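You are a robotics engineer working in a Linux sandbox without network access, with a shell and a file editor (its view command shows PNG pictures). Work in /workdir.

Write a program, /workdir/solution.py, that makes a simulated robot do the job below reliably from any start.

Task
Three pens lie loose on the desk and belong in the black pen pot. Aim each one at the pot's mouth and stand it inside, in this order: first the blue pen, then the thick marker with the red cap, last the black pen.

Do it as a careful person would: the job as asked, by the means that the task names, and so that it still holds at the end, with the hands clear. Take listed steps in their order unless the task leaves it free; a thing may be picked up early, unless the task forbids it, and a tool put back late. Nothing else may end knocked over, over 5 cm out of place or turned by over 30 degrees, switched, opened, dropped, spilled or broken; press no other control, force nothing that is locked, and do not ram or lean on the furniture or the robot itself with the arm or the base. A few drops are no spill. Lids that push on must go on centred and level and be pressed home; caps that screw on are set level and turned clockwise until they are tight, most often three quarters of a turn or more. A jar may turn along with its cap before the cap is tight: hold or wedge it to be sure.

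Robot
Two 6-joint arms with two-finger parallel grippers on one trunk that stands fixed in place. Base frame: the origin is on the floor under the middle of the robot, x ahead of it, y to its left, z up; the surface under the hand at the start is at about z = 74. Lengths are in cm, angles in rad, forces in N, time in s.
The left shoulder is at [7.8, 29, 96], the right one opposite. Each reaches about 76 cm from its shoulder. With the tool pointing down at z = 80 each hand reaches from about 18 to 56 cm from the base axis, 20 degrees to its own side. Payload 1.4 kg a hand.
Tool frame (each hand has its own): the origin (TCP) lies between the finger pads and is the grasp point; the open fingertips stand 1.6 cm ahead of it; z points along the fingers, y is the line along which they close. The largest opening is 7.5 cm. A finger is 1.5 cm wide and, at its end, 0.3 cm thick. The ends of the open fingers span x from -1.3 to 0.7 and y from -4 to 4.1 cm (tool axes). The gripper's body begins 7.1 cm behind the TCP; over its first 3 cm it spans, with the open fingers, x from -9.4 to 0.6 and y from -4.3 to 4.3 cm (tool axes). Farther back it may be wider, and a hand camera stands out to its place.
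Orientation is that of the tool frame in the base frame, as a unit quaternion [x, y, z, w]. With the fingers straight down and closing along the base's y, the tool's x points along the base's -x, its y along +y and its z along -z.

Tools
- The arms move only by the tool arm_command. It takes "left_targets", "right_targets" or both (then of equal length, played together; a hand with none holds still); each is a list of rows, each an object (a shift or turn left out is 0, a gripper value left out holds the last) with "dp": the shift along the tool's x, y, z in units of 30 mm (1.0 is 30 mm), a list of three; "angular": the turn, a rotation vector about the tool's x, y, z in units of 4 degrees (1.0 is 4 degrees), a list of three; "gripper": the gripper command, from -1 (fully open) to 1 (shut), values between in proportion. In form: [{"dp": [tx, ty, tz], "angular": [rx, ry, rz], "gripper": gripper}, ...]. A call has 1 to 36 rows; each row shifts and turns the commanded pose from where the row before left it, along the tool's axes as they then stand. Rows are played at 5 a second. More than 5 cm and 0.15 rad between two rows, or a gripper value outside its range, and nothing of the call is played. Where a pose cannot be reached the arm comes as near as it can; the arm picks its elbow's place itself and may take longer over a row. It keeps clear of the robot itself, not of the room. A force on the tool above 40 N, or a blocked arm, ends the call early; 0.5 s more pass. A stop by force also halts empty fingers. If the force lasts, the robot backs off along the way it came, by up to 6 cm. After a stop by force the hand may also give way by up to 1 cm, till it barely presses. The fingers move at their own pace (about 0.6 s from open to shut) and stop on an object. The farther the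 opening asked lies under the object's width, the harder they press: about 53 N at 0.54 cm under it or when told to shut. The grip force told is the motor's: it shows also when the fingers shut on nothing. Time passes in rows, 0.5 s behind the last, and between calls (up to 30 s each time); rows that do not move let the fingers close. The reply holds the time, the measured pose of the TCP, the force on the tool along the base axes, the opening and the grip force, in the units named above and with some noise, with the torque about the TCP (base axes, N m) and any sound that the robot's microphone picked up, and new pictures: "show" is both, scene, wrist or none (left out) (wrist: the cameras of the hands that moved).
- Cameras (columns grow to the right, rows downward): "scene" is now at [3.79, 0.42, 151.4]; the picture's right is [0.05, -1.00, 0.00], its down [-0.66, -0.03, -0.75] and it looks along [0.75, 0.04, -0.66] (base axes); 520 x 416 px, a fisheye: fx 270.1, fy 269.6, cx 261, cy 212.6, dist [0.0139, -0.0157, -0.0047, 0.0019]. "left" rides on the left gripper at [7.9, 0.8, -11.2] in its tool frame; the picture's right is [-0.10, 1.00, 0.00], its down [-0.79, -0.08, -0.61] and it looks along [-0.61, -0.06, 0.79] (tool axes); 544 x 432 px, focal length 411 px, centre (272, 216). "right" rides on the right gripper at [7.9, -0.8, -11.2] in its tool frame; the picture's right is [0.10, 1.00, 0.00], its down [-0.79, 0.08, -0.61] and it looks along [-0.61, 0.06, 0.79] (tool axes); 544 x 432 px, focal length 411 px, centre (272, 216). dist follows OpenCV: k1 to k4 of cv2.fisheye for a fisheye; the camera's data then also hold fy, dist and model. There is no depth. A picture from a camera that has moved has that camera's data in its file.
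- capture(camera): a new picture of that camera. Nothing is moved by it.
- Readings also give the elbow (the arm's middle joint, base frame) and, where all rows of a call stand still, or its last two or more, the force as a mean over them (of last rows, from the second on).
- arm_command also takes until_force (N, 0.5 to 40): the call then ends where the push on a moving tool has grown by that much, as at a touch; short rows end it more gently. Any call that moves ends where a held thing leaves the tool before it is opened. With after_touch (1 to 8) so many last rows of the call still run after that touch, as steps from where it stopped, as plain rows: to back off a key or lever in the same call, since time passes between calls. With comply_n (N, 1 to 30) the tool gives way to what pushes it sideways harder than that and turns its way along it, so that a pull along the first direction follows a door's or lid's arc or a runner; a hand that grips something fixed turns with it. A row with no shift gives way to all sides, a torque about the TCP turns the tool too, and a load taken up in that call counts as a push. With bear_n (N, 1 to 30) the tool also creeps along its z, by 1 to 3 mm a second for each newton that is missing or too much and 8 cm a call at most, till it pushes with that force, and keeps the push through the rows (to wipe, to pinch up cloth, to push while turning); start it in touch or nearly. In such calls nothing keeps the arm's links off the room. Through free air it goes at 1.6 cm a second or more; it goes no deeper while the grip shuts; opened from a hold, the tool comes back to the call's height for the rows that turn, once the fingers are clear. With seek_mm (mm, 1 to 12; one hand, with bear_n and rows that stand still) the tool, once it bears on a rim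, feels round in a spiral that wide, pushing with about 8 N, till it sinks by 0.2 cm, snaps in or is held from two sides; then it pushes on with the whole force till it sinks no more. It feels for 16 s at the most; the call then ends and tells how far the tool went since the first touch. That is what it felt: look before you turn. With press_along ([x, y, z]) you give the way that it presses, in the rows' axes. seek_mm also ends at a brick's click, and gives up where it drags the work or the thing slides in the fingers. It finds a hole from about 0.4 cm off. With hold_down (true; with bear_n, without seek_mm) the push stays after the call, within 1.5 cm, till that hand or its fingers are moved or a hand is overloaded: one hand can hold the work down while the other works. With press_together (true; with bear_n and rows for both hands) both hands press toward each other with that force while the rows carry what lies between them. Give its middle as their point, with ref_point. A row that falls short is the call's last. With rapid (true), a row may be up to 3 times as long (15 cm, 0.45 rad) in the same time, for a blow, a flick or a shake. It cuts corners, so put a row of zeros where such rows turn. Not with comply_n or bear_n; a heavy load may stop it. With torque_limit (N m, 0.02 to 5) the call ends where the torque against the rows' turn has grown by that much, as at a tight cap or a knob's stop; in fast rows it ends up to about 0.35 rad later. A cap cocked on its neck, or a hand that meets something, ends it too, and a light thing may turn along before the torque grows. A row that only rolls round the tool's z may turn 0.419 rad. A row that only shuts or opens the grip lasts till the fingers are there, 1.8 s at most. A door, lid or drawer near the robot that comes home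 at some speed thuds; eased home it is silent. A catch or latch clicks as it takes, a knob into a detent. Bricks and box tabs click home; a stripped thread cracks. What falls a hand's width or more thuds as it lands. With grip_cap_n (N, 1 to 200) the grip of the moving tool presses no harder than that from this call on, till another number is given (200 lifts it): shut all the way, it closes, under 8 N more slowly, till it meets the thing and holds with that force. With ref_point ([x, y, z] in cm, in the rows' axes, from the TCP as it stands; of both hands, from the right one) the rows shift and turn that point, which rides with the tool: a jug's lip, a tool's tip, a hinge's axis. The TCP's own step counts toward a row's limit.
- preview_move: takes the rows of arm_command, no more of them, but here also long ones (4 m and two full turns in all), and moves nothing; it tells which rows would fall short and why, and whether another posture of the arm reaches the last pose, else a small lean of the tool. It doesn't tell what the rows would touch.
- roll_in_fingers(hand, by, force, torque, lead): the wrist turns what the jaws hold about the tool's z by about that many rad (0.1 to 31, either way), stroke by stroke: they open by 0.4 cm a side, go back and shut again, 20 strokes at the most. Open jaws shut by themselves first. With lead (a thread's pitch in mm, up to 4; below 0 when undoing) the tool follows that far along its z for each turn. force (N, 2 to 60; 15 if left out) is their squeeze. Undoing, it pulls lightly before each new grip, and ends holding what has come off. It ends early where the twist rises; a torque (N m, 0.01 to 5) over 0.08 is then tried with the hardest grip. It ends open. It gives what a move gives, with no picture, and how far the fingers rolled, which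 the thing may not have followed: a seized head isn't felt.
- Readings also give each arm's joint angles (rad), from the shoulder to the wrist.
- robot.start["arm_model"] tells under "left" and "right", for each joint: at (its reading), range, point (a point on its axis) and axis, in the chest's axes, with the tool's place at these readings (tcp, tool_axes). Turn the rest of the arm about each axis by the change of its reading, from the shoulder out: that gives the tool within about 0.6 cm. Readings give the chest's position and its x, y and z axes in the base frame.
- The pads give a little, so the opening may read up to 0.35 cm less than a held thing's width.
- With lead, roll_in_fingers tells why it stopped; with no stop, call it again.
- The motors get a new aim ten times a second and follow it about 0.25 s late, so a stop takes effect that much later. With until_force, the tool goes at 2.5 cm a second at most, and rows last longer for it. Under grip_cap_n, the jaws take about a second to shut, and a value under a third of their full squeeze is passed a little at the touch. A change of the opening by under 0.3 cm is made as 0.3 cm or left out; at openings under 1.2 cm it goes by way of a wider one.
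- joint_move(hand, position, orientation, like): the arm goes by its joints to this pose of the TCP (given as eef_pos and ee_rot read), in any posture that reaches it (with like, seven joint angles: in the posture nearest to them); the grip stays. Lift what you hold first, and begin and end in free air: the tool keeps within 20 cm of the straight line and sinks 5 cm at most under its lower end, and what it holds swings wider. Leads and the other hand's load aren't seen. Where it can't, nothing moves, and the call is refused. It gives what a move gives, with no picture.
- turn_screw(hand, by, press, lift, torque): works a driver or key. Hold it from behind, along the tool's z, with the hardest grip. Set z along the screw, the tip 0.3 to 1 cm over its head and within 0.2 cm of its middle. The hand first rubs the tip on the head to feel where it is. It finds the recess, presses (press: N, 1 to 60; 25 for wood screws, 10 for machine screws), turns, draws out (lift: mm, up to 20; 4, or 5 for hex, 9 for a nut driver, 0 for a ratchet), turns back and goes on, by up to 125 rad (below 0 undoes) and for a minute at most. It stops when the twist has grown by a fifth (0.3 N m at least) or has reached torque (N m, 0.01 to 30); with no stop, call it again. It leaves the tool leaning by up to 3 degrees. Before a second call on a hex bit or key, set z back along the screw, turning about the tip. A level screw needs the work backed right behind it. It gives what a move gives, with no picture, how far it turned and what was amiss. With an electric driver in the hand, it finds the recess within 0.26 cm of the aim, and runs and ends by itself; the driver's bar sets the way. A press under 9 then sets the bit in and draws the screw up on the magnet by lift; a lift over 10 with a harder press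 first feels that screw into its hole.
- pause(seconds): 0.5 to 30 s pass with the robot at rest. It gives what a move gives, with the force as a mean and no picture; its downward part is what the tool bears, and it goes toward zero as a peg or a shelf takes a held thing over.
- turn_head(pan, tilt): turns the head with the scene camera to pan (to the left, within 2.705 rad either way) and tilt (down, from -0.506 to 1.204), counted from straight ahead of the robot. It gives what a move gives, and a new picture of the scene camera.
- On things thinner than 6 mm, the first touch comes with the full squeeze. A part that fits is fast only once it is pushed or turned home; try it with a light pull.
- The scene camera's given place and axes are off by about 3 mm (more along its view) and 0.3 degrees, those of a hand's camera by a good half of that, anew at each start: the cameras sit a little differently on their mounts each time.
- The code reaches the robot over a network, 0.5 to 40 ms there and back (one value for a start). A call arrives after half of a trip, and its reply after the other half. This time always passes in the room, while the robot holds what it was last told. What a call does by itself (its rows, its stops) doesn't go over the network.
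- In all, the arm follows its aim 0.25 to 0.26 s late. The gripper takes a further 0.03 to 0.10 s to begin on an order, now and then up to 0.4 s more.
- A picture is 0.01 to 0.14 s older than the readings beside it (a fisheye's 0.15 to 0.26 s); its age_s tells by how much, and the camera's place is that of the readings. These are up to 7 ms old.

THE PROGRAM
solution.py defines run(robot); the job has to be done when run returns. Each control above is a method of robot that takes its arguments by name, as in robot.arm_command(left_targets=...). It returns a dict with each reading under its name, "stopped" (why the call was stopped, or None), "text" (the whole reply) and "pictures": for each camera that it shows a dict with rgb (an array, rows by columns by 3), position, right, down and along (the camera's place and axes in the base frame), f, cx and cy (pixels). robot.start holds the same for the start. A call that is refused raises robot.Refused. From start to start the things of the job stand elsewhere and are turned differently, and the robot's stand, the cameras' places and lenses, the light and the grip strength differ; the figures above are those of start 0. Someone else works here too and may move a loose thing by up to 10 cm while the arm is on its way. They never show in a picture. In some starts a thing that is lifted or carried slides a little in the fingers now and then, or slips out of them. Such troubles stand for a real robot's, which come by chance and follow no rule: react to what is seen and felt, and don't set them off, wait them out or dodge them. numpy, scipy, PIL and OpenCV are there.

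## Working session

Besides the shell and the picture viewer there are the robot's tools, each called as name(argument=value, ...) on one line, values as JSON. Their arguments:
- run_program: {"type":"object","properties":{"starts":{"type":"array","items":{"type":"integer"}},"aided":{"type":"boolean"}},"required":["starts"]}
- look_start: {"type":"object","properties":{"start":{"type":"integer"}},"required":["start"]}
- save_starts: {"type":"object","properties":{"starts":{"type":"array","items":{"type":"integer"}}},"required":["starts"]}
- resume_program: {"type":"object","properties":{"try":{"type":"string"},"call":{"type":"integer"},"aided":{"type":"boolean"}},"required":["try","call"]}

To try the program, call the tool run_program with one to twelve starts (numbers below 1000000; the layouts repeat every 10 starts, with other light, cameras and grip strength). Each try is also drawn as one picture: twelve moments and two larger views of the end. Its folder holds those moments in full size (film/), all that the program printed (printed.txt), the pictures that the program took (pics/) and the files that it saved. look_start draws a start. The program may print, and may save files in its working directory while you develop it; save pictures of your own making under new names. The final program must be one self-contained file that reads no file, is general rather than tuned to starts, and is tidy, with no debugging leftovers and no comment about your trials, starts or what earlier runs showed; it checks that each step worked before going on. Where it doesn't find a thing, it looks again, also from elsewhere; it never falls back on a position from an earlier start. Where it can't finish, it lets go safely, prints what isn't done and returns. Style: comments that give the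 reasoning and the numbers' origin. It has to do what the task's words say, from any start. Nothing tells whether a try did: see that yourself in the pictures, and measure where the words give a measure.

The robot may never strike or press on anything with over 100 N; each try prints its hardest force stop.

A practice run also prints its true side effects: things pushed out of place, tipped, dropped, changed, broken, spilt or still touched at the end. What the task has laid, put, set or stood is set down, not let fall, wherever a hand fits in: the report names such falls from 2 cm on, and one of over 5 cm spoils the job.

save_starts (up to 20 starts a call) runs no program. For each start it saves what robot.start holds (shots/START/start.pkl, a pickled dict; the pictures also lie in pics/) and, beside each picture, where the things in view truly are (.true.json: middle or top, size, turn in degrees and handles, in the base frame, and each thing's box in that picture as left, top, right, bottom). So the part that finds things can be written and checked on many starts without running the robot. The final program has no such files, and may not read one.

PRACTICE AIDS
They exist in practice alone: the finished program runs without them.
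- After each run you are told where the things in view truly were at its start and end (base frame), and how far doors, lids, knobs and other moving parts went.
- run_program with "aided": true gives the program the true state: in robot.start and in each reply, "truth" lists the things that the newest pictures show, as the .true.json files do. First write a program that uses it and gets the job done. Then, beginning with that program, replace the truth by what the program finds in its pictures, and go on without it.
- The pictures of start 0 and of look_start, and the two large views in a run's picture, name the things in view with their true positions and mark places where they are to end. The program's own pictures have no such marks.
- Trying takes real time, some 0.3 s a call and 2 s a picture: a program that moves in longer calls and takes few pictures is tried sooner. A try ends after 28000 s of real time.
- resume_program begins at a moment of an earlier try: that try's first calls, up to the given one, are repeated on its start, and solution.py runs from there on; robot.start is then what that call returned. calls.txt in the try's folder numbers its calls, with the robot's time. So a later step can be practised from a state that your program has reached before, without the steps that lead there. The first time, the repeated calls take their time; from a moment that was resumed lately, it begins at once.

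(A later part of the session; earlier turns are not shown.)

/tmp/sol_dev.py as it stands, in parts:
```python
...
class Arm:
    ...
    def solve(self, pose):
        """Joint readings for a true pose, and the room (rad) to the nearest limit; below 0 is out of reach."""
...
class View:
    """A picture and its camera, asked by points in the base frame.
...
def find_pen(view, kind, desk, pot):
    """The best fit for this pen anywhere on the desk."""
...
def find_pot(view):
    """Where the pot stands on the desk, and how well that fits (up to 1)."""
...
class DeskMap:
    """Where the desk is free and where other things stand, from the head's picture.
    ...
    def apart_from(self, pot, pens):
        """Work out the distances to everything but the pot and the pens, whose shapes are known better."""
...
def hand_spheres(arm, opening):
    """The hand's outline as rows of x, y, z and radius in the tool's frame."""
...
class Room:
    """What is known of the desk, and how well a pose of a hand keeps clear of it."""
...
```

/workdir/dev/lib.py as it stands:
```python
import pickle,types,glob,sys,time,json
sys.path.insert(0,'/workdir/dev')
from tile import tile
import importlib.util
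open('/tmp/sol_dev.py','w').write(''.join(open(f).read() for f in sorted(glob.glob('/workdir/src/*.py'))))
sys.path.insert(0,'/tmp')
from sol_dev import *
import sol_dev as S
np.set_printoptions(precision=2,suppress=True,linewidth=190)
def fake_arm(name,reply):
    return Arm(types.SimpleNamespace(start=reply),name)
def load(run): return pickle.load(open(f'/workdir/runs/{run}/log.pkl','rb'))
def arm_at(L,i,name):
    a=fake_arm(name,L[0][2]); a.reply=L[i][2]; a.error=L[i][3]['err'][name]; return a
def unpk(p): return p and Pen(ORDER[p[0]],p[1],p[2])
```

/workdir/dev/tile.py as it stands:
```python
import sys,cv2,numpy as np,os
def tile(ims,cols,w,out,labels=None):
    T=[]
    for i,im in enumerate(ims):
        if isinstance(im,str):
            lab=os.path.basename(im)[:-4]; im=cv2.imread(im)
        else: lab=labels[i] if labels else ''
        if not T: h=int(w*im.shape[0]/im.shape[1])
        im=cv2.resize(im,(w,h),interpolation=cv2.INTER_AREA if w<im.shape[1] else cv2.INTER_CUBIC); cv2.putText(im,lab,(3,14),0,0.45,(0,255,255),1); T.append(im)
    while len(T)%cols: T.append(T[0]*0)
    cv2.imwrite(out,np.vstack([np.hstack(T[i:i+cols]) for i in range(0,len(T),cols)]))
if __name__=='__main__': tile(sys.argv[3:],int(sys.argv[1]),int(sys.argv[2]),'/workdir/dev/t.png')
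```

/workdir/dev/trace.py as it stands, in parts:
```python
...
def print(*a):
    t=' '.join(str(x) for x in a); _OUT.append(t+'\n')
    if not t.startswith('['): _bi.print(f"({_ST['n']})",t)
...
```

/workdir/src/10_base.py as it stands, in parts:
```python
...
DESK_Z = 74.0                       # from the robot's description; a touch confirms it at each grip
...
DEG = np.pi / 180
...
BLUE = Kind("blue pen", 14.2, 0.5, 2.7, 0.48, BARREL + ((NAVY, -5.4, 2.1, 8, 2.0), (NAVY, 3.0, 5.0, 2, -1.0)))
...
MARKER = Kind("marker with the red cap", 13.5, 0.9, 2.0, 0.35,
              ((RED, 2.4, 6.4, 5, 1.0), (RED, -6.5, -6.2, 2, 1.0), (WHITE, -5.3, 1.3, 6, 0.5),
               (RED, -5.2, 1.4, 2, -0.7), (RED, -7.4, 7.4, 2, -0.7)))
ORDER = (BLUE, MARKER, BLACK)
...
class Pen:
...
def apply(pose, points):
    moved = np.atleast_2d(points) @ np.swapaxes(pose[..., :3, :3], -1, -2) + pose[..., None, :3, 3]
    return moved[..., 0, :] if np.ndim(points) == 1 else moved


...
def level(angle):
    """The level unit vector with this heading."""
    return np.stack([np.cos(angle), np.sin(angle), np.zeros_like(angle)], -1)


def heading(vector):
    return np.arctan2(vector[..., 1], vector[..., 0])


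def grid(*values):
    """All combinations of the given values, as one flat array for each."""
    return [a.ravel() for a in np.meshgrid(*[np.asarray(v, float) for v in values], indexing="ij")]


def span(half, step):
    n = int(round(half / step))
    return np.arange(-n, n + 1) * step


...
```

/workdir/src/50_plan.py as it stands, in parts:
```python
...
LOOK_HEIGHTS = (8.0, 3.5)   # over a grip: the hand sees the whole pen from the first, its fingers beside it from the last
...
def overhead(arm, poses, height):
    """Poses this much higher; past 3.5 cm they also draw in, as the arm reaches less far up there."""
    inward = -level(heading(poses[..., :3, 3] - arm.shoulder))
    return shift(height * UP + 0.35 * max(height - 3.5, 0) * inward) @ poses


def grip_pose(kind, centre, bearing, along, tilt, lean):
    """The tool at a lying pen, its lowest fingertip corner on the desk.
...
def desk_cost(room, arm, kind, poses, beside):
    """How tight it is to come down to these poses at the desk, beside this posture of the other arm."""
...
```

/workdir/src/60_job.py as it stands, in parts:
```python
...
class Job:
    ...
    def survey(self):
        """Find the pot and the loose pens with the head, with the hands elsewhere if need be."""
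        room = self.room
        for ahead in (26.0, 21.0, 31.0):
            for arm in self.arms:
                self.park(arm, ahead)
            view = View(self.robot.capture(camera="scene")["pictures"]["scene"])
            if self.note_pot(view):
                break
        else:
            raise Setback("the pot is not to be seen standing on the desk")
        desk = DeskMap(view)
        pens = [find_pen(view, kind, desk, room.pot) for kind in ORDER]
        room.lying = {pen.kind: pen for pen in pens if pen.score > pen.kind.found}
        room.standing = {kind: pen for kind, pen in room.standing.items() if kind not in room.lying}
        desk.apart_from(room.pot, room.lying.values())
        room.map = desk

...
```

```bash
cd /workdir; cat src/30_view.py
```

```text
# --------------------------------------------------------------- the cameras

def camera_pose(picture):
    pose = shift(picture["position"])
    pose[:3, :3] = Rotation.from_matrix(np.c_[picture["right"], picture["down"], picture["along"]]).as_matrix()
    return pose


class View:
    """A picture and its camera, asked by points in the base frame.

    The cues are logarithms of the colours and only their differences between nearby
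    points are used, so brightness and colour cast drop out.
    """

    def __init__(self, picture, pose=None):
        self.picture = picture
        self.pose = camera_pose(picture) if pose is None else pose
        self.fisheye = picture.get("model") == "fisheye"
        # A pen is 3 px wide for the head, so its picture is hardly smoothed. The 10 calms the grain in black.
        rgb = cv2.GaussianBlur(np.asarray(picture["rgb"], np.float32), (0, 0), 0.5 if self.fisheye else 1.3) + 10
        r, g, b = np.moveaxis(rgb, -1, 0)
        self.cues = np.stack([-np.log(r + g), np.log(2 * b / (r + g)), np.log(r / g)], -1)
        self.brightness = np.percentile(r + g, 80)

    @property
    def place(self):
        return self.pose[:3, 3]

    def without(self, bodies, margin=0):
        """This view with convex bodies, each given by its corners, and some pixels round them blanked out."""
        hidden = np.zeros(self.cues.shape[:2], np.uint8)
        for corners in bodies:
            cv2.fillConvexPoly(hidden, cv2.convexHull(self.project(corners).round().astype(np.int32)), 1)
        view = copy(self)
        view.cues = self.cues.copy()
        view.cues[cv2.dilate(hidden, disc(2 * margin + 1)) > 0] = np.nan
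        return view

    def project(self, points):
        p, local = self.picture, (points - self.place) @ self.pose[:3, :3]
        if self.fisheye:
            angle = np.arctan2(norm(local[..., :2]), local[..., 2])
            flat = unit(local[..., :2]) * (angle * np.polyval([*p["dist"][::-1], 1], angle ** 2))[..., None]
        else:
            flat = local[..., :2] / np.maximum(local[..., 2:], 0.1)
        return flat * [p["f"], p.get("fy", p["f"])] + [p["cx"] - 0.5, p["cy"] - 0.5]

    def at(self, points):
        """The cues where these points appear; NaN outside the picture and where it is blanked out."""
        uv = self.project(points).astype(np.float32).reshape(-1, 2)
        table = np.resize(uv, (len(uv) // 500 + 1, 500, 2))     # remap takes no side of over 32767
        cues = cv2.remap(self.cues, table, None, cv2.INTER_LINEAR, borderValue=[np.nan] * 3)
        return cues.reshape(-1, 3)[:len(uv)].reshape(points.shape)

    def pixel_size(self, points):
        return norm(points - self.place)[..., None] / self.picture["f"]

    def across_rod(self, points, along, radius):
        """For a rod through each point: two points just within its outline, and two past the shadow beside it."""
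        across = unit(np.cross(along, points - self.place))
        inner, outer = np.maximum(0.7 * radius - self.pixel_size(points), 0) * across, (radius + 0.7) * across
        return points + np.array([inner, -inner, outer, -outer])

    def stripe(self, paint, points, along, radius):
        """From 0 to 1: how plainly a rod of this paint through each point stands out from both of its sides."""
        cue, floor, full = paint
        cues = self.at(self.across_rod(points, along, radius))
        step = cues[:2].mean(0) - cues[2:]
        if cue == LIGHT:
            cue, step = DARK, -step
        # Taken as a share of the surroundings' light, the faint tint of a black thing counts for little.
        light = np.exp(-np.maximum(step[..., DARK], 0))
        contrast = 1 - light if cue == DARK else light * np.expm1(step[..., cue])
        return np.tanh(np.maximum(np.fmin(*contrast) - floor, 0) / full)

    def new_stripe(self, before, points, along, radius):
        """The same for a rod of any colour that an earlier view from the same place lacks."""
        samples = self.across_rod(points, along, radius)
        change = (self.at(samples) - before.at(samples)) * np.float32([1, 2, 2])    # tints vary less than light
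        # A shadow or another exposure changes both sides alike; the edge of a bigger thing doesn't.
        contrast = norm(change[:2].mean(0) - change[2:]).min(0) - 0.5 * norm(change[2] - change[3])
        return np.tanh(np.maximum(contrast - 0.03, 0) / 0.15)


def search(score, halves, steps, keep=4, rounds=3):
    """The offsets within +-halves that score best: a grid, then finer grids round its best few."""
    steps = np.array(steps, float)
    trials = np.stack(grid(*map(span, halves, steps)), -1)
    around = np.stack(grid(*[(-1, 0, 1) if half else (0,) for half in halves]), -1)
    for _ in range(rounds):
        steps = steps / 2
        best = trials[np.argsort(-score(trials))[:keep]]
        trials = np.unique((best[:, None] + around * steps).reshape(-1, len(steps)).round(6), axis=0)
    scores = score(trials)
    return trials[np.argmax(scores)], scores.max()


# ------------------------------------------------------------ finding things

RING = level(np.arange(0, 360, 10) * DEG)


def pen_match(view, kind, centres, axes, unseen=0.0):
    """From 0 to 1: how well each guess fits the pen's marks. A mark that is out of sight counts as `unseen`."""
    total = 0.0
    for paint, first, last, count, weight in kind.marks:
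        points = centres[:, None] + np.linspace(first, last, count)[:, None] * axes[:, None]
        found = view.stripe(paint, points, axes[:, None], kind.radius)
        total = total + weight * np.nan_to_num(found, nan=unseen if weight > 0 else 0.0).sum(1)
    return total / sum(count * max(weight, 0) for *_, count, weight in kind.marks)


def refine_pen(view, pen, reach, twist, unseen=0.0):
    """The best fit for a pen that lies on the desk within reach (cm) and twist (rad) of a guess."""
    def guesses(t):
        return (pen.centre + t[:, :1] * pen.axis + t[:, 1:2] * np.cross(UP, pen.axis),
                level(heading(pen.axis) + t[:, 2]))

    def match(t):   # what the picture leaves open stays as it was guessed
        return pen_match(view, pen.kind, *guesses(t), unseen) - 0.01 * np.sum((t / [reach, reach, twist]) ** 2, 1)

    best, score = search(match, (reach, reach, twist), (0.5, 0.3, 3 * DEG))
    centres, axes = guesses(best[None])
    return Pen(pen.kind, centres[0], axes[0], score)


def desk_points(step):
    """A grid over all of the desk that either arm can reach."""
    x, y = np.meshgrid(np.arange(15, 95, step), np.arange(-55, 55, step), indexing="ij")
    return np.stack([x, y, np.full_like(x, DESK_Z)], -1)


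def find_pen(view, kind, desk, pot):
    """The best fit for this pen anywhere on the desk."""
    # A pen in the pot can look just like one that lies behind it. Leaning across the
    # pot it ends 12 cm high and 5.4 cm from the middle; upright, 14.6 cm high.
    view = view.without([np.concatenate([pot + radius * RING + height * UP for radius, height in
                                         ((POT_RADIUS, 0.0), (5.4, 12.0), (POT_RADIUS, 14.6))])])
    (cue, _, _), first, last = kind.marks[0][:3]
    points = desk_points(0.4) + kind.radius * UP
    top = np.nan_to_num(view.at(points)[..., cue], nan=0.0).astype(np.float32)
    # Only thin streaks (under 3.6 cm) of the pen's main colour can be part of it.
    streaks = cv2.morphologyEx(top, cv2.MORPH_TOPHAT, disc(9))
    seeds = points[streaks > 0.15]
    if not len(seeds):
        return Pen(kind, points[0, 0], level(0.0))
    index, angle = grid(range(len(seeds)), np.arange(0, 360, 6) * DEG)
    middles, axes = seeds[index.astype(int)], level(angle)
    for side in (-0.35, 0.35):      # a cheap first test: the streak goes on to both sides
        cells = (middles + side * (last - first) * axes - points[0, 0])[:, :2] / 0.4
        keep = np.argsort(-map_coordinates(streaks, cells.T, order=1))[:len(axes) // 3 + 50]
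        middles, axes = middles[keep], axes[keep]
    centres = middles - (first + last) / 2 * axes
    scores = pen_match(view, kind, centres, axes) * desk.freedom(centres, axes)
    found = []
    for _ in range(3):
        i = np.argmax(scores)
        pen = refine_pen(view, Pen(kind, centres[i], axes[i]), 1.0, 6 * DEG)
        if kind is BLACK:   # black streaks abound among the headphones, but those don't lie free
            pen.score *= desk.freedom(pen.centre[None], pen.axis[None])[0] ** 1.5
        found.append(pen)
        scores[(norm(centres - centres[i]) < 2) & (axes @ axes[i] > 0.9)] = -np.inf
    return max(found, key=lambda pen: pen.score)


# The edges of the pot's two solid bands: radius, height on the near and on the far side, and 1 if black is inward.
FOOT_EDGE = (POT_RADIUS, 0.0, FOOT_BAND, 1)
POT_EDGES = (FOOT_EDGE, (POT_RADIUS, POT_HEIGHT - RIM_BAND, POT_HEIGHT, 1),
             (POT_RADIUS - POT_WALL, POT_HEIGHT, POT_HEIGHT - RIM_BAND, -1))


def pot_match(view, poses, edges=POT_EDGES, exact=False):
    """Up to 1: how plainly the pot's edges show for each of its poses.

    The usual test forgives some millimetres, for a search. The exact one peaks right on the edge.
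    """
    eyes = apply(inverse(poses), view.place)[:, None]
    near = np.sum(eyes * RING, -1, keepdims=True) > POT_RADIUS
    pixel = view.pixel_size(poses[:, None, :3, 3])
    fits = []
    for edge in edges:
        radius, near_z, far_z, side = edge
        points = radius * RING + np.where(near, near_z, far_z) * UP
        out = side * unit(np.cross(np.cross(UP, RING), eyes - points))
        outer = 0.12 if exact else 0.15 + 1.3 * pixel
        inner = outer if edge is FOOT_EDGE else 0.12
        black, light = (view.at(apply(poses, points + way * out))[..., DARK] for way in (-inner, outer))
        if exact:   # blur is even in plain brightness; in its logarithm it would shift the edge
            fit = (np.exp(-light) - np.exp(-black)) / view.brightness
        else:
            if edge is FOOT_EDGE:   # the floor is black all over, which tells it from the rim
                black = np.minimum(black, view.at(apply(poses, points - 1.5 * RING))[..., DARK] + 0.1)
            fit = np.tanh((black - light) / 0.6)
        fits.append(np.nan_to_num(fit, nan=0.2).mean(1))
    return np.mean(fits, axis=0)


def find_pot(view):
    """Where the pot stands on the desk, and how well that fits (up to 1)."""
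    points = desk_points(0.5)
    dark = np.nan_to_num(view.at(points)[..., DARK], nan=0.0).astype(np.float32)
    blob = cv2.blur(dark, (11, 11)) - cv2.blur(dark, (23, 23))      # 5.5 cm fit inside its floor, 11.5 cm round it
    seeds = points.reshape(-1, 3)[np.argsort(-blob.ravel())[:4000]]
    place = seeds[np.argmax(pot_match(view, shift(seeds)))]
    place = place + search(lambda t: pot_match(view, shift(place + t), exact=True), (0.6, 0.6, 0), (0.2, 0.2, 1))[0]
    return place, pot_match(view, shift([place]))[0]


def sight_pot(view, pot, doubt):
    """The pot's pose in the frame of a hand camera whose own pose is in doubt by so many cm there, and the fit."""
    ray = unit(pot - view.place)
    across = unit(np.cross(UP, ray))
    axes = np.array([across, np.cross(ray, across), ray])

    def poses(t):   # shifted across and along the line of sight, and tipped about its foot
        return shift(pot + t[:, :3] @ axes) @ turn("x", t[:, 3] * DEG) @ turn("y", t[:, 4] * DEG)

    best = np.zeros(5)
    for halves, steps, options in (((doubt, doubt, 2, 0, 0), (0.3, 0.3, 2, 1, 1), {"edges": [FOOT_EDGE]}),
                                   ((0, 0, 2, 12, 12), (1, 1, 1, 1.5, 1.5), {}),
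                                   ((0.2, 0.2, 1, 2, 2), (0.1, 0.1, 0.5, 1, 1), {"exact": True})):
        best = best + search(lambda t: pot_match(view, poses(best + t), **options), halves, steps)[0]
    found = poses(best[None])
    return inverse(view.pose) @ found[0], pot_match(view, found)[0]


def find_held(views, befores, pose, held):
    """Where a pen really is in the tool's frame: it may have slid or swung, and the arm's readings are off.

    Clutter lies behind it, so it is told both by its paint and by being new since the views before.
    """
    frame = held_frame(held)[:3, :3]
    # From 2 cm past the fingers to the pen's foot, and two points beyond, where it must have ended.
    half = held.kind.length / 2
    along = np.sign(held.axis[0]) * np.r_[np.linspace(held.kind.hold + 2 - half, half - 1, 10), half + 0.5, half + 1.5]
    weights = np.r_[np.full(10, 0.1), -0.1, -0.1]

    def guesses(t):
        swing = turn("y", t[:, 3])      # about the line between the pads
        return apply(swing, held.centre - PAD) + PAD + t[:, :3] @ frame.T, apply(swing, held.axis)

    def match(t):
        centres, axes = guesses(t)
        centres, axes = apply(pose, centres), axes @ pose[:3, :3].T
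        points = centres[:, None] + along[:, None] * axes[:, None]
        fits = [pen_match(view, held.kind, centres, axes, unseen=0.2) for view in views]
        fits += [np.nan_to_num(view.new_stripe(before, points, axes[:, None], held.kind.radius), nan=0.2) @ weights
                 for view, before in zip(views, befores)]
        # Mostly the pen sits as before, and one camera alone can't tell depth: it takes a plainly better
        # fit to believe a change. A slide, though, is about as likely to be large as small.
        change = np.sum((t / [1.5, 0.6, 0.8, 8 * DEG]) ** 2, axis=1)
        return np.mean(fits, axis=0) - 0.04 * np.log1p(change)

    best, score = search(match, (1.5, 1.5, 1.5, 50 * DEG), (1.5, 0.5, 0.5, 4 * DEG), keep=6)
    centres, axes = guesses(best[None])
    return Pen(held.kind, centres[0], axes[0], score)


def find_standing(views, pot, kind):
    """The best fit for this pen between the pot's floor and its mouth, either way up."""
    inner = POT_RADIUS - kind.radius
    # Behind the mesh white loses its tint, but it stands out from the pot's floor.
    potted = replace(kind, marks=tuple((PALE if paint is WHITE else paint, *rest) for paint, *rest in kind.marks))

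    def guesses(t, way_up):
        foot = pot + np.c_[t[:, :2], np.full(len(t), POT_WALL)]
        axes = unit(np.c_[t[:, 2:] - t[:, :2], np.full(len(t), POT_DEPTH)])
        return foot + kind.length / 2 * axes, way_up * axes

    def match(t, way_up):
        scores = np.full(len(t), -1.0)
        inside = (norm(t[:, :2]) < inner) & (norm(t[:, 2:]) < inner)
        scores[inside] = np.mean([pen_match(view, potted, *guesses(t[inside], way_up)) for view in views], axis=0)
        return scores

    found = []
    for way_up in (1, -1):
        best, score = search(lambda t: match(t, way_up), [inner] * 4, (0.9, 0.9, 0.5, 0.5))
        centres, axes = guesses(best[None], way_up)
        found.append(Pen(kind, centres[0], axes[0], score))
    return max(found, key=lambda pen: pen.score)
```

```bash
cd /workdir; tail -c +8900 runs/012_start101/trace.txt | head -40; sed -n 118,130p runs/012_start101/calls.txt | cut -c1-250; ls runs/012_start101/film runs/012_start101/pics | head -80
```

```text
0.20> 
[122 t180] plan_entry left@[ 26.37  31.93 100.15] w7.49 -> <entry [61.73 -0.72 74.3 ] b-52 l4 c0.15> 
[122 t180] plan_lay_down right@[ 67.66 -11.55  78.26] w1.68 -> [47.01 -4.73 76.01] 
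[122 t180] plan_route right@[ 67.66 -11.55  78.26] w1.68 -> 4 stations gap 16.5
[123 t183] TEXT ['stopped in row 8 (right hand): the held thing left the tool; the commanded pose is now the measured one']
Looking again: the right arm stopped (stopped in row 8 (right hand): the held thing left the tool; the commanded pose is now the measured one).
[123 t183] plan_route right@[ 61.52 -10.13  92.5 ] w0.0 -> 2 stations gap 27.6
[126 t188] find_pot  -> [62.52 -1.52 74.  ] 0.53 
[126 t188] find_pen  -> <blue  [57.86 14.45 74.5 ] [-1.    0.01  0.  ] s0.36> 
[126 t188] find_pen  -> <marke [71.02 -9.23 74.9 ] [ 0.7  -0.71  0.  ] s0.58> 
[126 t188] find_pen  -> <black [57.99 14.41 74.5 ] [-1.    0.09  0.  ] s0.80> 
[126 t188] plan_entry right@[ 26.19 -31.85 100.11] w7.46 -> <entry [61.32 -1.52 74.3 ] b49 l4 c0.20> 
[126 t188] plan_entry left@[ 26.37  31.93 100.15] w7.49 -> <entry [61.73 -0.72 74.3 ] b-52 l4 c0.15> 
[126 t188] plan_grip  -> <grip right flip0 al-4.8 t5 l-20 cinf> 
[126 t188] plan_grip  -> <grip right flip0 al-4.8 t-40 l-20 cinf> 
Looking again: the marker with the red cap lies where no hand gets at it.
[127 t188] find_pot  -> [62.55 -1.5  74.  ] 0.53 
[127 t188] find_pen  -> <blue  [57.93 14.45 74.5 ] [-1.    0.01  0.  ] s0.36> 
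[127 t188] find_pen  -> <marke [71.02 -9.23 74.9 ] [ 0.7  -0.71  0.  ] s0.58> 
[127 t188] find_pen  -> <black [57.99 14.41 74.5 ] [-1.    0.08  0.  ] s0.79> 
[127 t188] plan_entry right@[ 26.19 -31.85 100.11] w7.46 -> <entry [61.35 -1.5  74.3 ] b49 l4 c0.20> 
[127 t188] plan_entry left@[ 26.37  31.93 100.15] w7.49 -> <entry [61.75 -0.7  74.3 ] b-52 l4 c0.15> 
[127 t188] plan_grip  -> <grip right flip0 al-4.8 t5 l-20 cinf> 
[127 t188] plan_grip  -> <grip right flip0 al-4.8 t-40 l-20 cinf> 
Looking again: the marker with the red cap lies where no hand gets at it.
[128 t188] find_pot  -> [62.52 -1.52 74.  ] 0.53 
[128 t188] find_pen  -> <blue  [57.86 14.49 74.5 ] [ 1.   -0.01  0.  ] s0.36> 
[128 t188] find_pen  -> <marke [71.02 -9.23 74.9 ] [ 0.7  -0.71  0.  ] s0.59> 
[128 t188] find_pen  -> <black [57.93 14.41 74.5 ] [-1.    0.08  0.  ] s0.80> 
[128 t188] plan_entry right@[ 26.19 -31.85 100.11] w7.46 -> <entry [61.32 -1.52 74.3 ] b49 l4 c0.20> 
[128 t188] plan_entry left@[ 26.37  31.93 100.15] w7.49 -> <entry [61.73 -0.72 74.3 ] b-52 l4 c0.15> 
[128 t188] plan_grip  -> <grip right flip0 al-4.8 t5 l-20 cinf> 
[128 t188] plan_grip  -> <grip right flip0 al-4.8 t-40 l-20 cinf> 
Looking again: the marker with the red cap lies where no hand gets at it.
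[129 t188] find_pot  -> [62.6 -1.5 74. ] 0.52 
[129 t188] find_pen  -> <blue  [58.05 14.41 74.5 ] [-1.    0.08  0.  ] s0.36> 
[129 t188] find_pen  -> <marke [71.02 -9.23 74.9 ] [ 0.7  -0.71  0.  ] s0.57> 
[129 t188] find_pen  -> <black [58.05 14.41 74.5 ] [-1.    0.08  0.  ] s0.79> 
[129 t188] plan_entry right@[ 26.19 -31.85 100.11] w7.46 -> <entry [61.4 -1.5 74.3] b49 l4 c0.20> 
[129 t188] plan_entry left@[ 26.37  31.93 100.15] w7.49 -> <entry [61.8 -0.7 74.3] b-52 l4 c0.15> 
118 175.4 s arm_command
119 176.1 s arm_command
120 176.8 s arm_command
121 178.3 s arm_command
122 180.2 s arm_command
123 183.2 s arm_command
124 187.0 s arm_command
125 188.1 s arm_command
126 188.1 s capture
127 189.6 s capture
128 191.1 s capture
129 192.6 s capture
130 194.2 s capture
runs/012_start101/film:
00_0s.png
01_19s.png
02_41s.png
03_62s.png
04_96s.png
05_123s.png
06_151s.png
07_191s.png
08_200s.png
09_205s.png
10_209s.png
11_212s.png

runs/012_start101/pics:
000_left.json
000_left.png
000_right.json
000_right.png
000_scene.json
000_scene.png
001_scene.json
001_scene.png
004_scene.json
004_scene.png
007_right.json
007_right.png
007_scene.json
007_scene.png
010_right.json
010_right.png
010_scene.json
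010_scene.png
012_right.json
012_right.png
012_scene.json
012_scene.png
014_right.json
014_right.png
014_scene.json
014_scene.png
018_left.json
018_left.png
018_scene.json
018_scene.png
021_left.json
021_left.png
021_scene.json
021_scene.png
023_left.json
023_left.png
023_scene.json
023_scene.png
025_left.json
025_left.png
025_scene.json
025_scene.png
029_right.json
029_right.png
032_right.json
032_right.png
056_scene.json
056_scene.png
058_right.json
058_right.png
058_scene.json
058_scene.png
060_left.json
060_left.png
064_left.json
064_left.png
077_right.json
077_right.png
077_scene.json
077_scene.png
079_right.json
079_right.png
079_scene.json
079_scene.png
083_right.json
```

View /workdir/runs/012_start101/film.png

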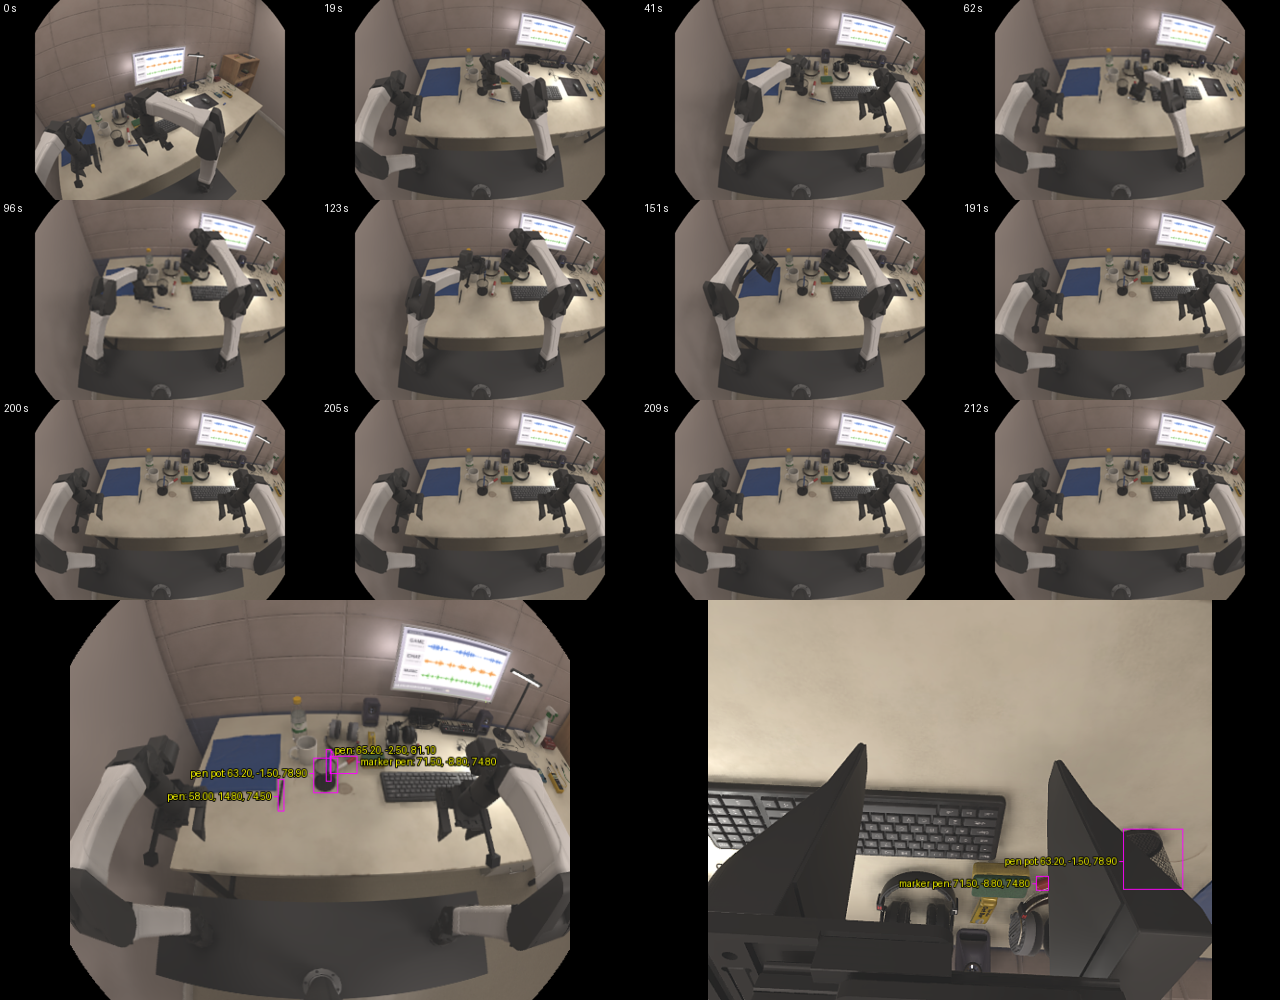

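```bash
cd /workdir; ls runs | sed 's/_start.*//' | uniq -c; grep -h -B1 -A3 "left the tool; the commanded pose is now the measured one'" runs/0{08,09,10,11,12}_*/trace.txt | grep -E "TEXT|plan_route" | cut -c1-150 | head -80
```

```text
      1 002
      1 003
     10 004
      1 005
     10 006
     12 007
     10 008
     10 009
      1 010
     10 011
     12 012
[201 t290] TEXT ['stopped in row 6 (left hand): the held thing left the tool; the commanded pose is now the measured one']
[40 t77] TEXT ['stopped in row 8 (right hand): the held thing left the tool; the commanded pose is now the measured one']
[38 t72] TEXT ['stopped in row 7 (right hand): the held thing left the tool; the commanded pose is now the measured one']
[38 t76] TEXT ['stopped in row 7 (right hand): the held thing left the tool; the commanded pose is now the measured one']
[40 t74] TEXT ['stopped in row 5 (right hand): the held thing left the tool; the commanded pose is now the measured one']
[175 t290] TEXT ['stopped in row 5 (left hand): the held thing left the tool; the commanded pose is now the measured one']
[152 t250] TEXT ['stopped in row 7 (left hand): the held thing left the tool; the commanded pose is now the measured one']
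[152 t250] plan_route left@[29.84  3.78 79.35] w0.0 -> 2 stations gap 7.9
[55 t115] TEXT ['stopped in row 7 (right hand): the held thing left the tool; the commanded pose is now the measured one']
[56 t117] plan_route right@[38.88 -2.7  83.24] w0.0 -> 2 stations gap 7.9
[256 t442] TEXT ['stopped in row 7 (right hand): the held thing left the tool; the commanded pose is now the measured one']
[256 t442] plan_route right@[38.42 -8.02 79.03] w0.0 -> 2 stations gap 11.6
[258 t447] plan_route left@[ 42.95  17.93 105.04] w7.49 -> 2 stations gap 28.2
[276 t480] plan_route right@[30.78 -0.55 79.17] w0.77 -> 4 stations gap 6.0
[277 t485] TEXT ['heard: thud', 'stopped in row 17 (right hand): the held thing left the tool; the commanded pose is now the measured one']
[277 t485] plan_route right@[ 45.66   1.16 105.38] w0.1 -> 2 stations gap 15.2
[122 t180] plan_route right@[ 67.66 -11.55  78.26] w1.68 -> 4 stations gap 16.5
[123 t183] TEXT ['stopped in row 8 (right hand): the held thing left the tool; the commanded pose is now the measured one']
[123 t183] plan_route right@[ 61.52 -10.13  92.5 ] w0.0 -> 2 stations gap 27.6
[213 t309] plan_route right@[40.22 -7.41 78.71] w1.09 -> 5 stations gap 5.1
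[214 t312] TEXT ['heard: thud, thud', 'stopped in row 12 (right hand): the held thing left the tool; the commanded pose is now the measured one']
[214 t312] plan_route right@[44.52 -6.21 99.84] w0.0 -> 2 stations gap 9.0
[216 t316] plan_route left@[ 43.01  18.27 104.8 ] w7.44 -> 2 stations gap 28.6
[238 t348] TEXT ['stopped in row 6 (right hand): the held thing left the tool; the commanded pose is now the measured one']
[239 t350] plan_route right@[43.47 -2.43 82.88] w0.0 -> 2 stations gap 9.6
[241 t355] plan_route left@[ 43.03  18.46 104.96] w7.44 -> 2 stations gap 28.8
[192 t299] TEXT ['stopped in row 7 (left hand): the held thing left the tool; the commanded pose is now the measured one']
[193 t301] plan_route right@[ 44.24 -20.97 104.96] w7.49 -> 2 stations gap 29.5
[194 t305] plan_route left@[41.64 20.71 83.36] w0.0 -> 2 stations gap 40.6
[183 t271] plan_route right@[41.99 -4.44 79.17] w0.33 -> 4 stations gap 7.9
[184 t272] TEXT ['stopped in row 1 (right hand): the held thing left the tool; the commanded pose is now the measured one']
[184 t272] plan_route right@[41.97 -4.54 79.13] w0.0 -> 2 stations gap 12.9
[186 t277] plan_route left@[ 49.36  18.9  102.17] w7.5 -> 2 stations gap 34.4
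[125 t204] plan_route right@[43.55 -4.78 78.9 ] w1.92 -> 5 stations gap 3.9
[126 t205] TEXT ['stopped in row 4 (right hand): the held thing left the tool; the commanded pose is now the measured one']
[126 t205] plan_route right@[43.28 -5.05 84.32] w0.0 -> 2 stations gap 11.0
[128 t210] plan_route left@[ 43.07  18.83 105.  ] w7.51 -> 2 stations gap 30.5grep: runs/010_*/trace.txt: No such file or directory
```

```bash
cd /workdir; cat > dev/e30.py <<'E'
from lib import *
L=load('012_start101')
def room_at(L,i):
    st=L[i][3]; view=View(L[i][2]['pictures']['scene']); room=Room(); room.pot=find_pot(view)[0]
    desk=DeskMap(view); pens=[find_pen(view,k,desk,room.pot) for k in ORDER]
    room.lying={p.kind:p for p in pens if p.score>p.kind.found}
    room.standing={p.kind:p for p in map(unpk,st['standing'])}
    desk.apart_from(room.pot,room.lying.values()); room.map=desk
    r,l=arm_at(L,i,'right'),arm_at(L,i,'left'); r.other,l.other=l,r
    return room,r,l
room,r,l=room_at(L,126)
pen=room.lying[MARKER]; print(pen.centre,pen.axis)
pen=Pen(MARKER,np.array([71.5,-8.8,74.9]),level(-49*DEG))
end=pen.kind.length/2-pen.kind.hold
for skewmax in (0,15,30):
  for leanmax in (20,25,30,35,40):
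    flip,along,tilt,lean,skew=grid((0,np.pi),span(end,end/2),np.arange(-60,21,5)*DEG,span(leanmax,5)*DEG,span(skewmax,15)*DEG)
    pt=pen.centre+along[:,None]*level(heading(pen.axis)+flip)
    poses=grip_pose(pen.kind,pt,heading(pen.axis)+flip+skew,0*along,tilt,lean)
    c=desk_cost(room,r,MARKER,poses,l.joints); i=np.argmin(c)
    print(skewmax,leanmax,'cost %.2f'%c[i],flip[i],along[i],tilt[i]/DEG,lean[i]/DEG,skew[i]/DEG,'best slack at desk %.2f'%r.solve(poses)[1].max())
E
cd dev; python3 e30.py
```

```text
[71.02 -9.23 74.9 ] [ 0.7  -0.71  0.  ]Traceback (most recent call last):
  File "/workdir/dev/e30.py", line 20, in <module>
    c=desk_cost(room,r,MARKER,poses,l.joints); i=np.argmin(c)
                                    ^^^^^^^^
  File "/tmp/sol_dev.py", line 201, in joints
    return np.delete(self.reply[self.name + "_joint angles"], 2)
                     ~~~~~~~~~~^^^^^^^^^^^^^^^^^^^^^^^^^^^^^
KeyError: 'left_joint angles'
```

```bash
cd /workdir; python3 - <<'E'
s=open('dev/e30.py').read()
a=s.index('def room_at'); b=s.index('room,r,l=room_at')
fn=s[a:b].replace("r.other,l.other=l,r","r.other,l.other=l,r\n    j=i\n    while 'left_joint angles' not in L[j][2]: j-=1\n    r.reply=l.reply=L[j][2]")
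open('dev/lib.py','a').write(fn)
open('dev/e30.py','w').write(s[:a]+s[b:])
E
cd dev; python3 e30.py
```

```text
[71.02 -9.23 74.9 ] [ 0.7  -0.71  0.  ]
0 20 cost inf 0.0 -4.75 -59.99999999999999 -20.0 0.0 best slack at desk -0.30
0 25 cost inf 0.0 -4.75 -59.99999999999999 -25.0 0.0 best slack at desk 0.00
0 30 cost 11.77 3.141592653589793 4.75 -25.0 -29.999999999999996 0.0 best slack at desk 0.30
0 35 cost 3.86 3.141592653589793 4.75 -10.0 -35.0 0.0 best slack at desk 0.49
0 40 cost 1.75 3.141592653589793 4.75 -5.0 -40.0 0.0 best slack at desk 0.62
15 20 cost 13.79 3.141592653589793 2.375 -45.0 -20.0 14.999999999999998 best slack at desk 0.41
15 25 cost 7.94 3.141592653589793 2.375 -35.0 -25.0 14.999999999999998 best slack at desk 0.54
15 30 cost 4.58 3.141592653589793 2.375 -29.999999999999996 -29.999999999999996 14.999999999999998 best slack at desk 0.64
15 35 cost 2.23 3.141592653589793 2.375 -25.0 -35.0 14.999999999999998 best slack at desk 0.73
15 40 cost 0.87 3.141592653589793 2.375 -20.0 -40.0 14.999999999999998 best slack at desk 0.81
30 20 cost 3.73 3.141592653589793 -2.375 -45.0 -20.0 29.999999999999996 best slack at desk 0.68
30 25 cost 1.92 3.141592653589793 -2.375 -40.0 -25.0 29.999999999999996 best slack at desk 0.76
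30 30 cost 0.29 3.141592653589793 0.0 -35.0 -29.999999999999996 29.999999999999996 best slack at desk 0.83
30 35 cost 0.29 3.141592653589793 0.0 -35.0 -29.999999999999996 29.999999999999996 best slack at desk 0.89
30 40 cost 0.29 3.141592653589793 0.0 -35.0 -29.999999999999996 29.999999999999996 best slack at desk 0.91
```

```bash
cd /workdir; cat dev/stress.py; cat dev/build.sh; cat dev/ed.py; cat > dev/e31.py <<'E'
from lib import *
L=load('012_start101')
room,r,l=room_at(L,126)
r.error[:]=0
def reach(kind,rel,tmin,leanmax,skewmax,skewstep=10):
    end=kind.length/2-kind.hold
    flip,along,tilt,lean,skew=grid((0,np.pi),span(end,end/2),np.arange(tmin,21,5)*DEG,span(leanmax,5)*DEG,span(skewmax,skewstep)*DEG)
    sp=hand_spheres(r,2*(kind.radius+1))
    for d in np.arange(80,50,-1.):
        c=np.r_[r.shoulder[:2],DESK_Z+kind.radius]+d*level(0.2); h=0.2+rel*DEG
        pt=c+along[:,None]*level(h+flip)
        poses=grip_pose(kind,pt,h+flip+skew,0*along,tilt,lean)
        path=np.stack([poses]+[overhead(r,poses,x) for x in LOOK_HEIGHTS])
        ok=r.solve(path)[1].min(0)>0.02
        low=((apply(poses,sp[:,:3])[...,2]-DESK_Z-sp[:,3])[:,sp[:,2]<-4.5]).min(1)
        if (ok&(low>2)).any(): return d
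for kind,fams in ((MARKER,((-40,20,0),(-40,30,0),(-40,20,20),(-40,20,30),(-40,30,30))),(BLUE,((-40,10,0),(-40,20,0),(-40,10,20),(-40,10,30),(-40,20,30)))):
    for f in fams: print(kind.name[:6],f,[reach(kind,rel,*f) for rel in (0,30,60,90)])
E
cd dev; python3 e31.py
```

```text
# ---- development only: staged mishaps, to exercise the recovery paths
_rng=None; _CNT={'drop':0,'hide':0}
_survey,_observe,_travel,_run=Job.survey,Job.observe,Job.travel,Job.run
def _drop(arm,why):
    _CNT['drop']+=1; print('STAGED drop',why,_fmt(arm),_fmt(arm.held)); arm.set_opening(3.5); arm.set_opening(0.0); Job.check_grip(arm)
def _s(self):
    _survey(self)
    if self.to_do() and _CNT['hide']<1 and _rng.random()<0.3:
        _CNT['hide']+=1; p=self.room.lying.pop(self.to_do()[0],None); print('STAGED hide',_fmt(p))
        self.room.map.apart_from(self.room.pot,self.room.lying.values())
def _o(self,arm,held,befores):
    if _CNT['drop']<2 and _rng.random()<0.1: _drop(arm,'at pot')
    return _observe(self,arm,held,befores)
def _t(self,arm,goal,*a,**k):
    if arm.held and _CNT['drop']<2 and _rng.random()<0.35:
        q=between(plan_route(self.room,arm,goal),8); arm.follow(list(q[:int(_rng.uniform(0.2,1)*len(q))+2]),0.8); _drop(arm,'on the way')
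    _travel(self,arm,goal,*a,**k)
def _r(self):
    global _rng
    _CNT.update(drop=0,hide=0)
    _rng=np.random.default_rng(int(self.robot.start['pictures']['scene']['rgb'].sum())); _run(self)
Job.survey,Job.observe,Job.travel,Job.run=_s,_o,_t,_r
cd /workdir; if [ "$1" = final ]; then cat src/*.py > solution.py; else cat src/*.py dev/trace.py > solution.py; fi; python3 -c "import solution"
def sub(f,a,b):
    f={'B':'src/10_base.py','A':'src/20_arm.py','V':'src/30_view.py','M':'src/40_map.py','P':'src/50_plan.py','J':'src/60_job.py'}.get(f,f)
    s=open(f).read(); assert s.count(a)==1,(f,a,s.count(a)); open(f,'w').write(s.replace(a,b))
marker (-40, 20, 0) [np.float64(70.0), np.float64(72.0), np.float64(67.0), np.float64(61.0)]
marker (-40, 30, 0) [np.float64(70.0), np.float64(74.0), np.float64(71.0), np.float64(65.0)]
marker (-40, 20, 20) [np.float64(72.0), np.float64(72.0), np.float64(69.0), np.float64(64.0)]
marker (-40, 20, 30) [np.float64(72.0), np.float64(72.0), np.float64(70.0), np.float64(66.0)]
marker (-40, 30, 30) [np.float64(74.0), np.float64(74.0), np.float64(72.0), np.float64(69.0)]
blue p (-40, 10, 0) [np.float64(70.0), np.float64(69.0), np.float64(63.0), np.float64(56.0)]
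blue p (-40, 20, 0) [np.float64(70.0), np.float64(71.0), np.float64(67.0), np.float64(61.0)]
blue p (-40, 10, 20) [np.float64(70.0), np.float64(70.0), np.float64(67.0), np.float64(61.0)]
blue p (-40, 10, 30) [np.float64(70.0), np.float64(70.0), np.float64(68.0), np.float64(63.0)]
blue p (-40, 20, 30) [np.float64(72.0), np.float64(71.0), np.float64(70.0), np.float64(66.0)]
```

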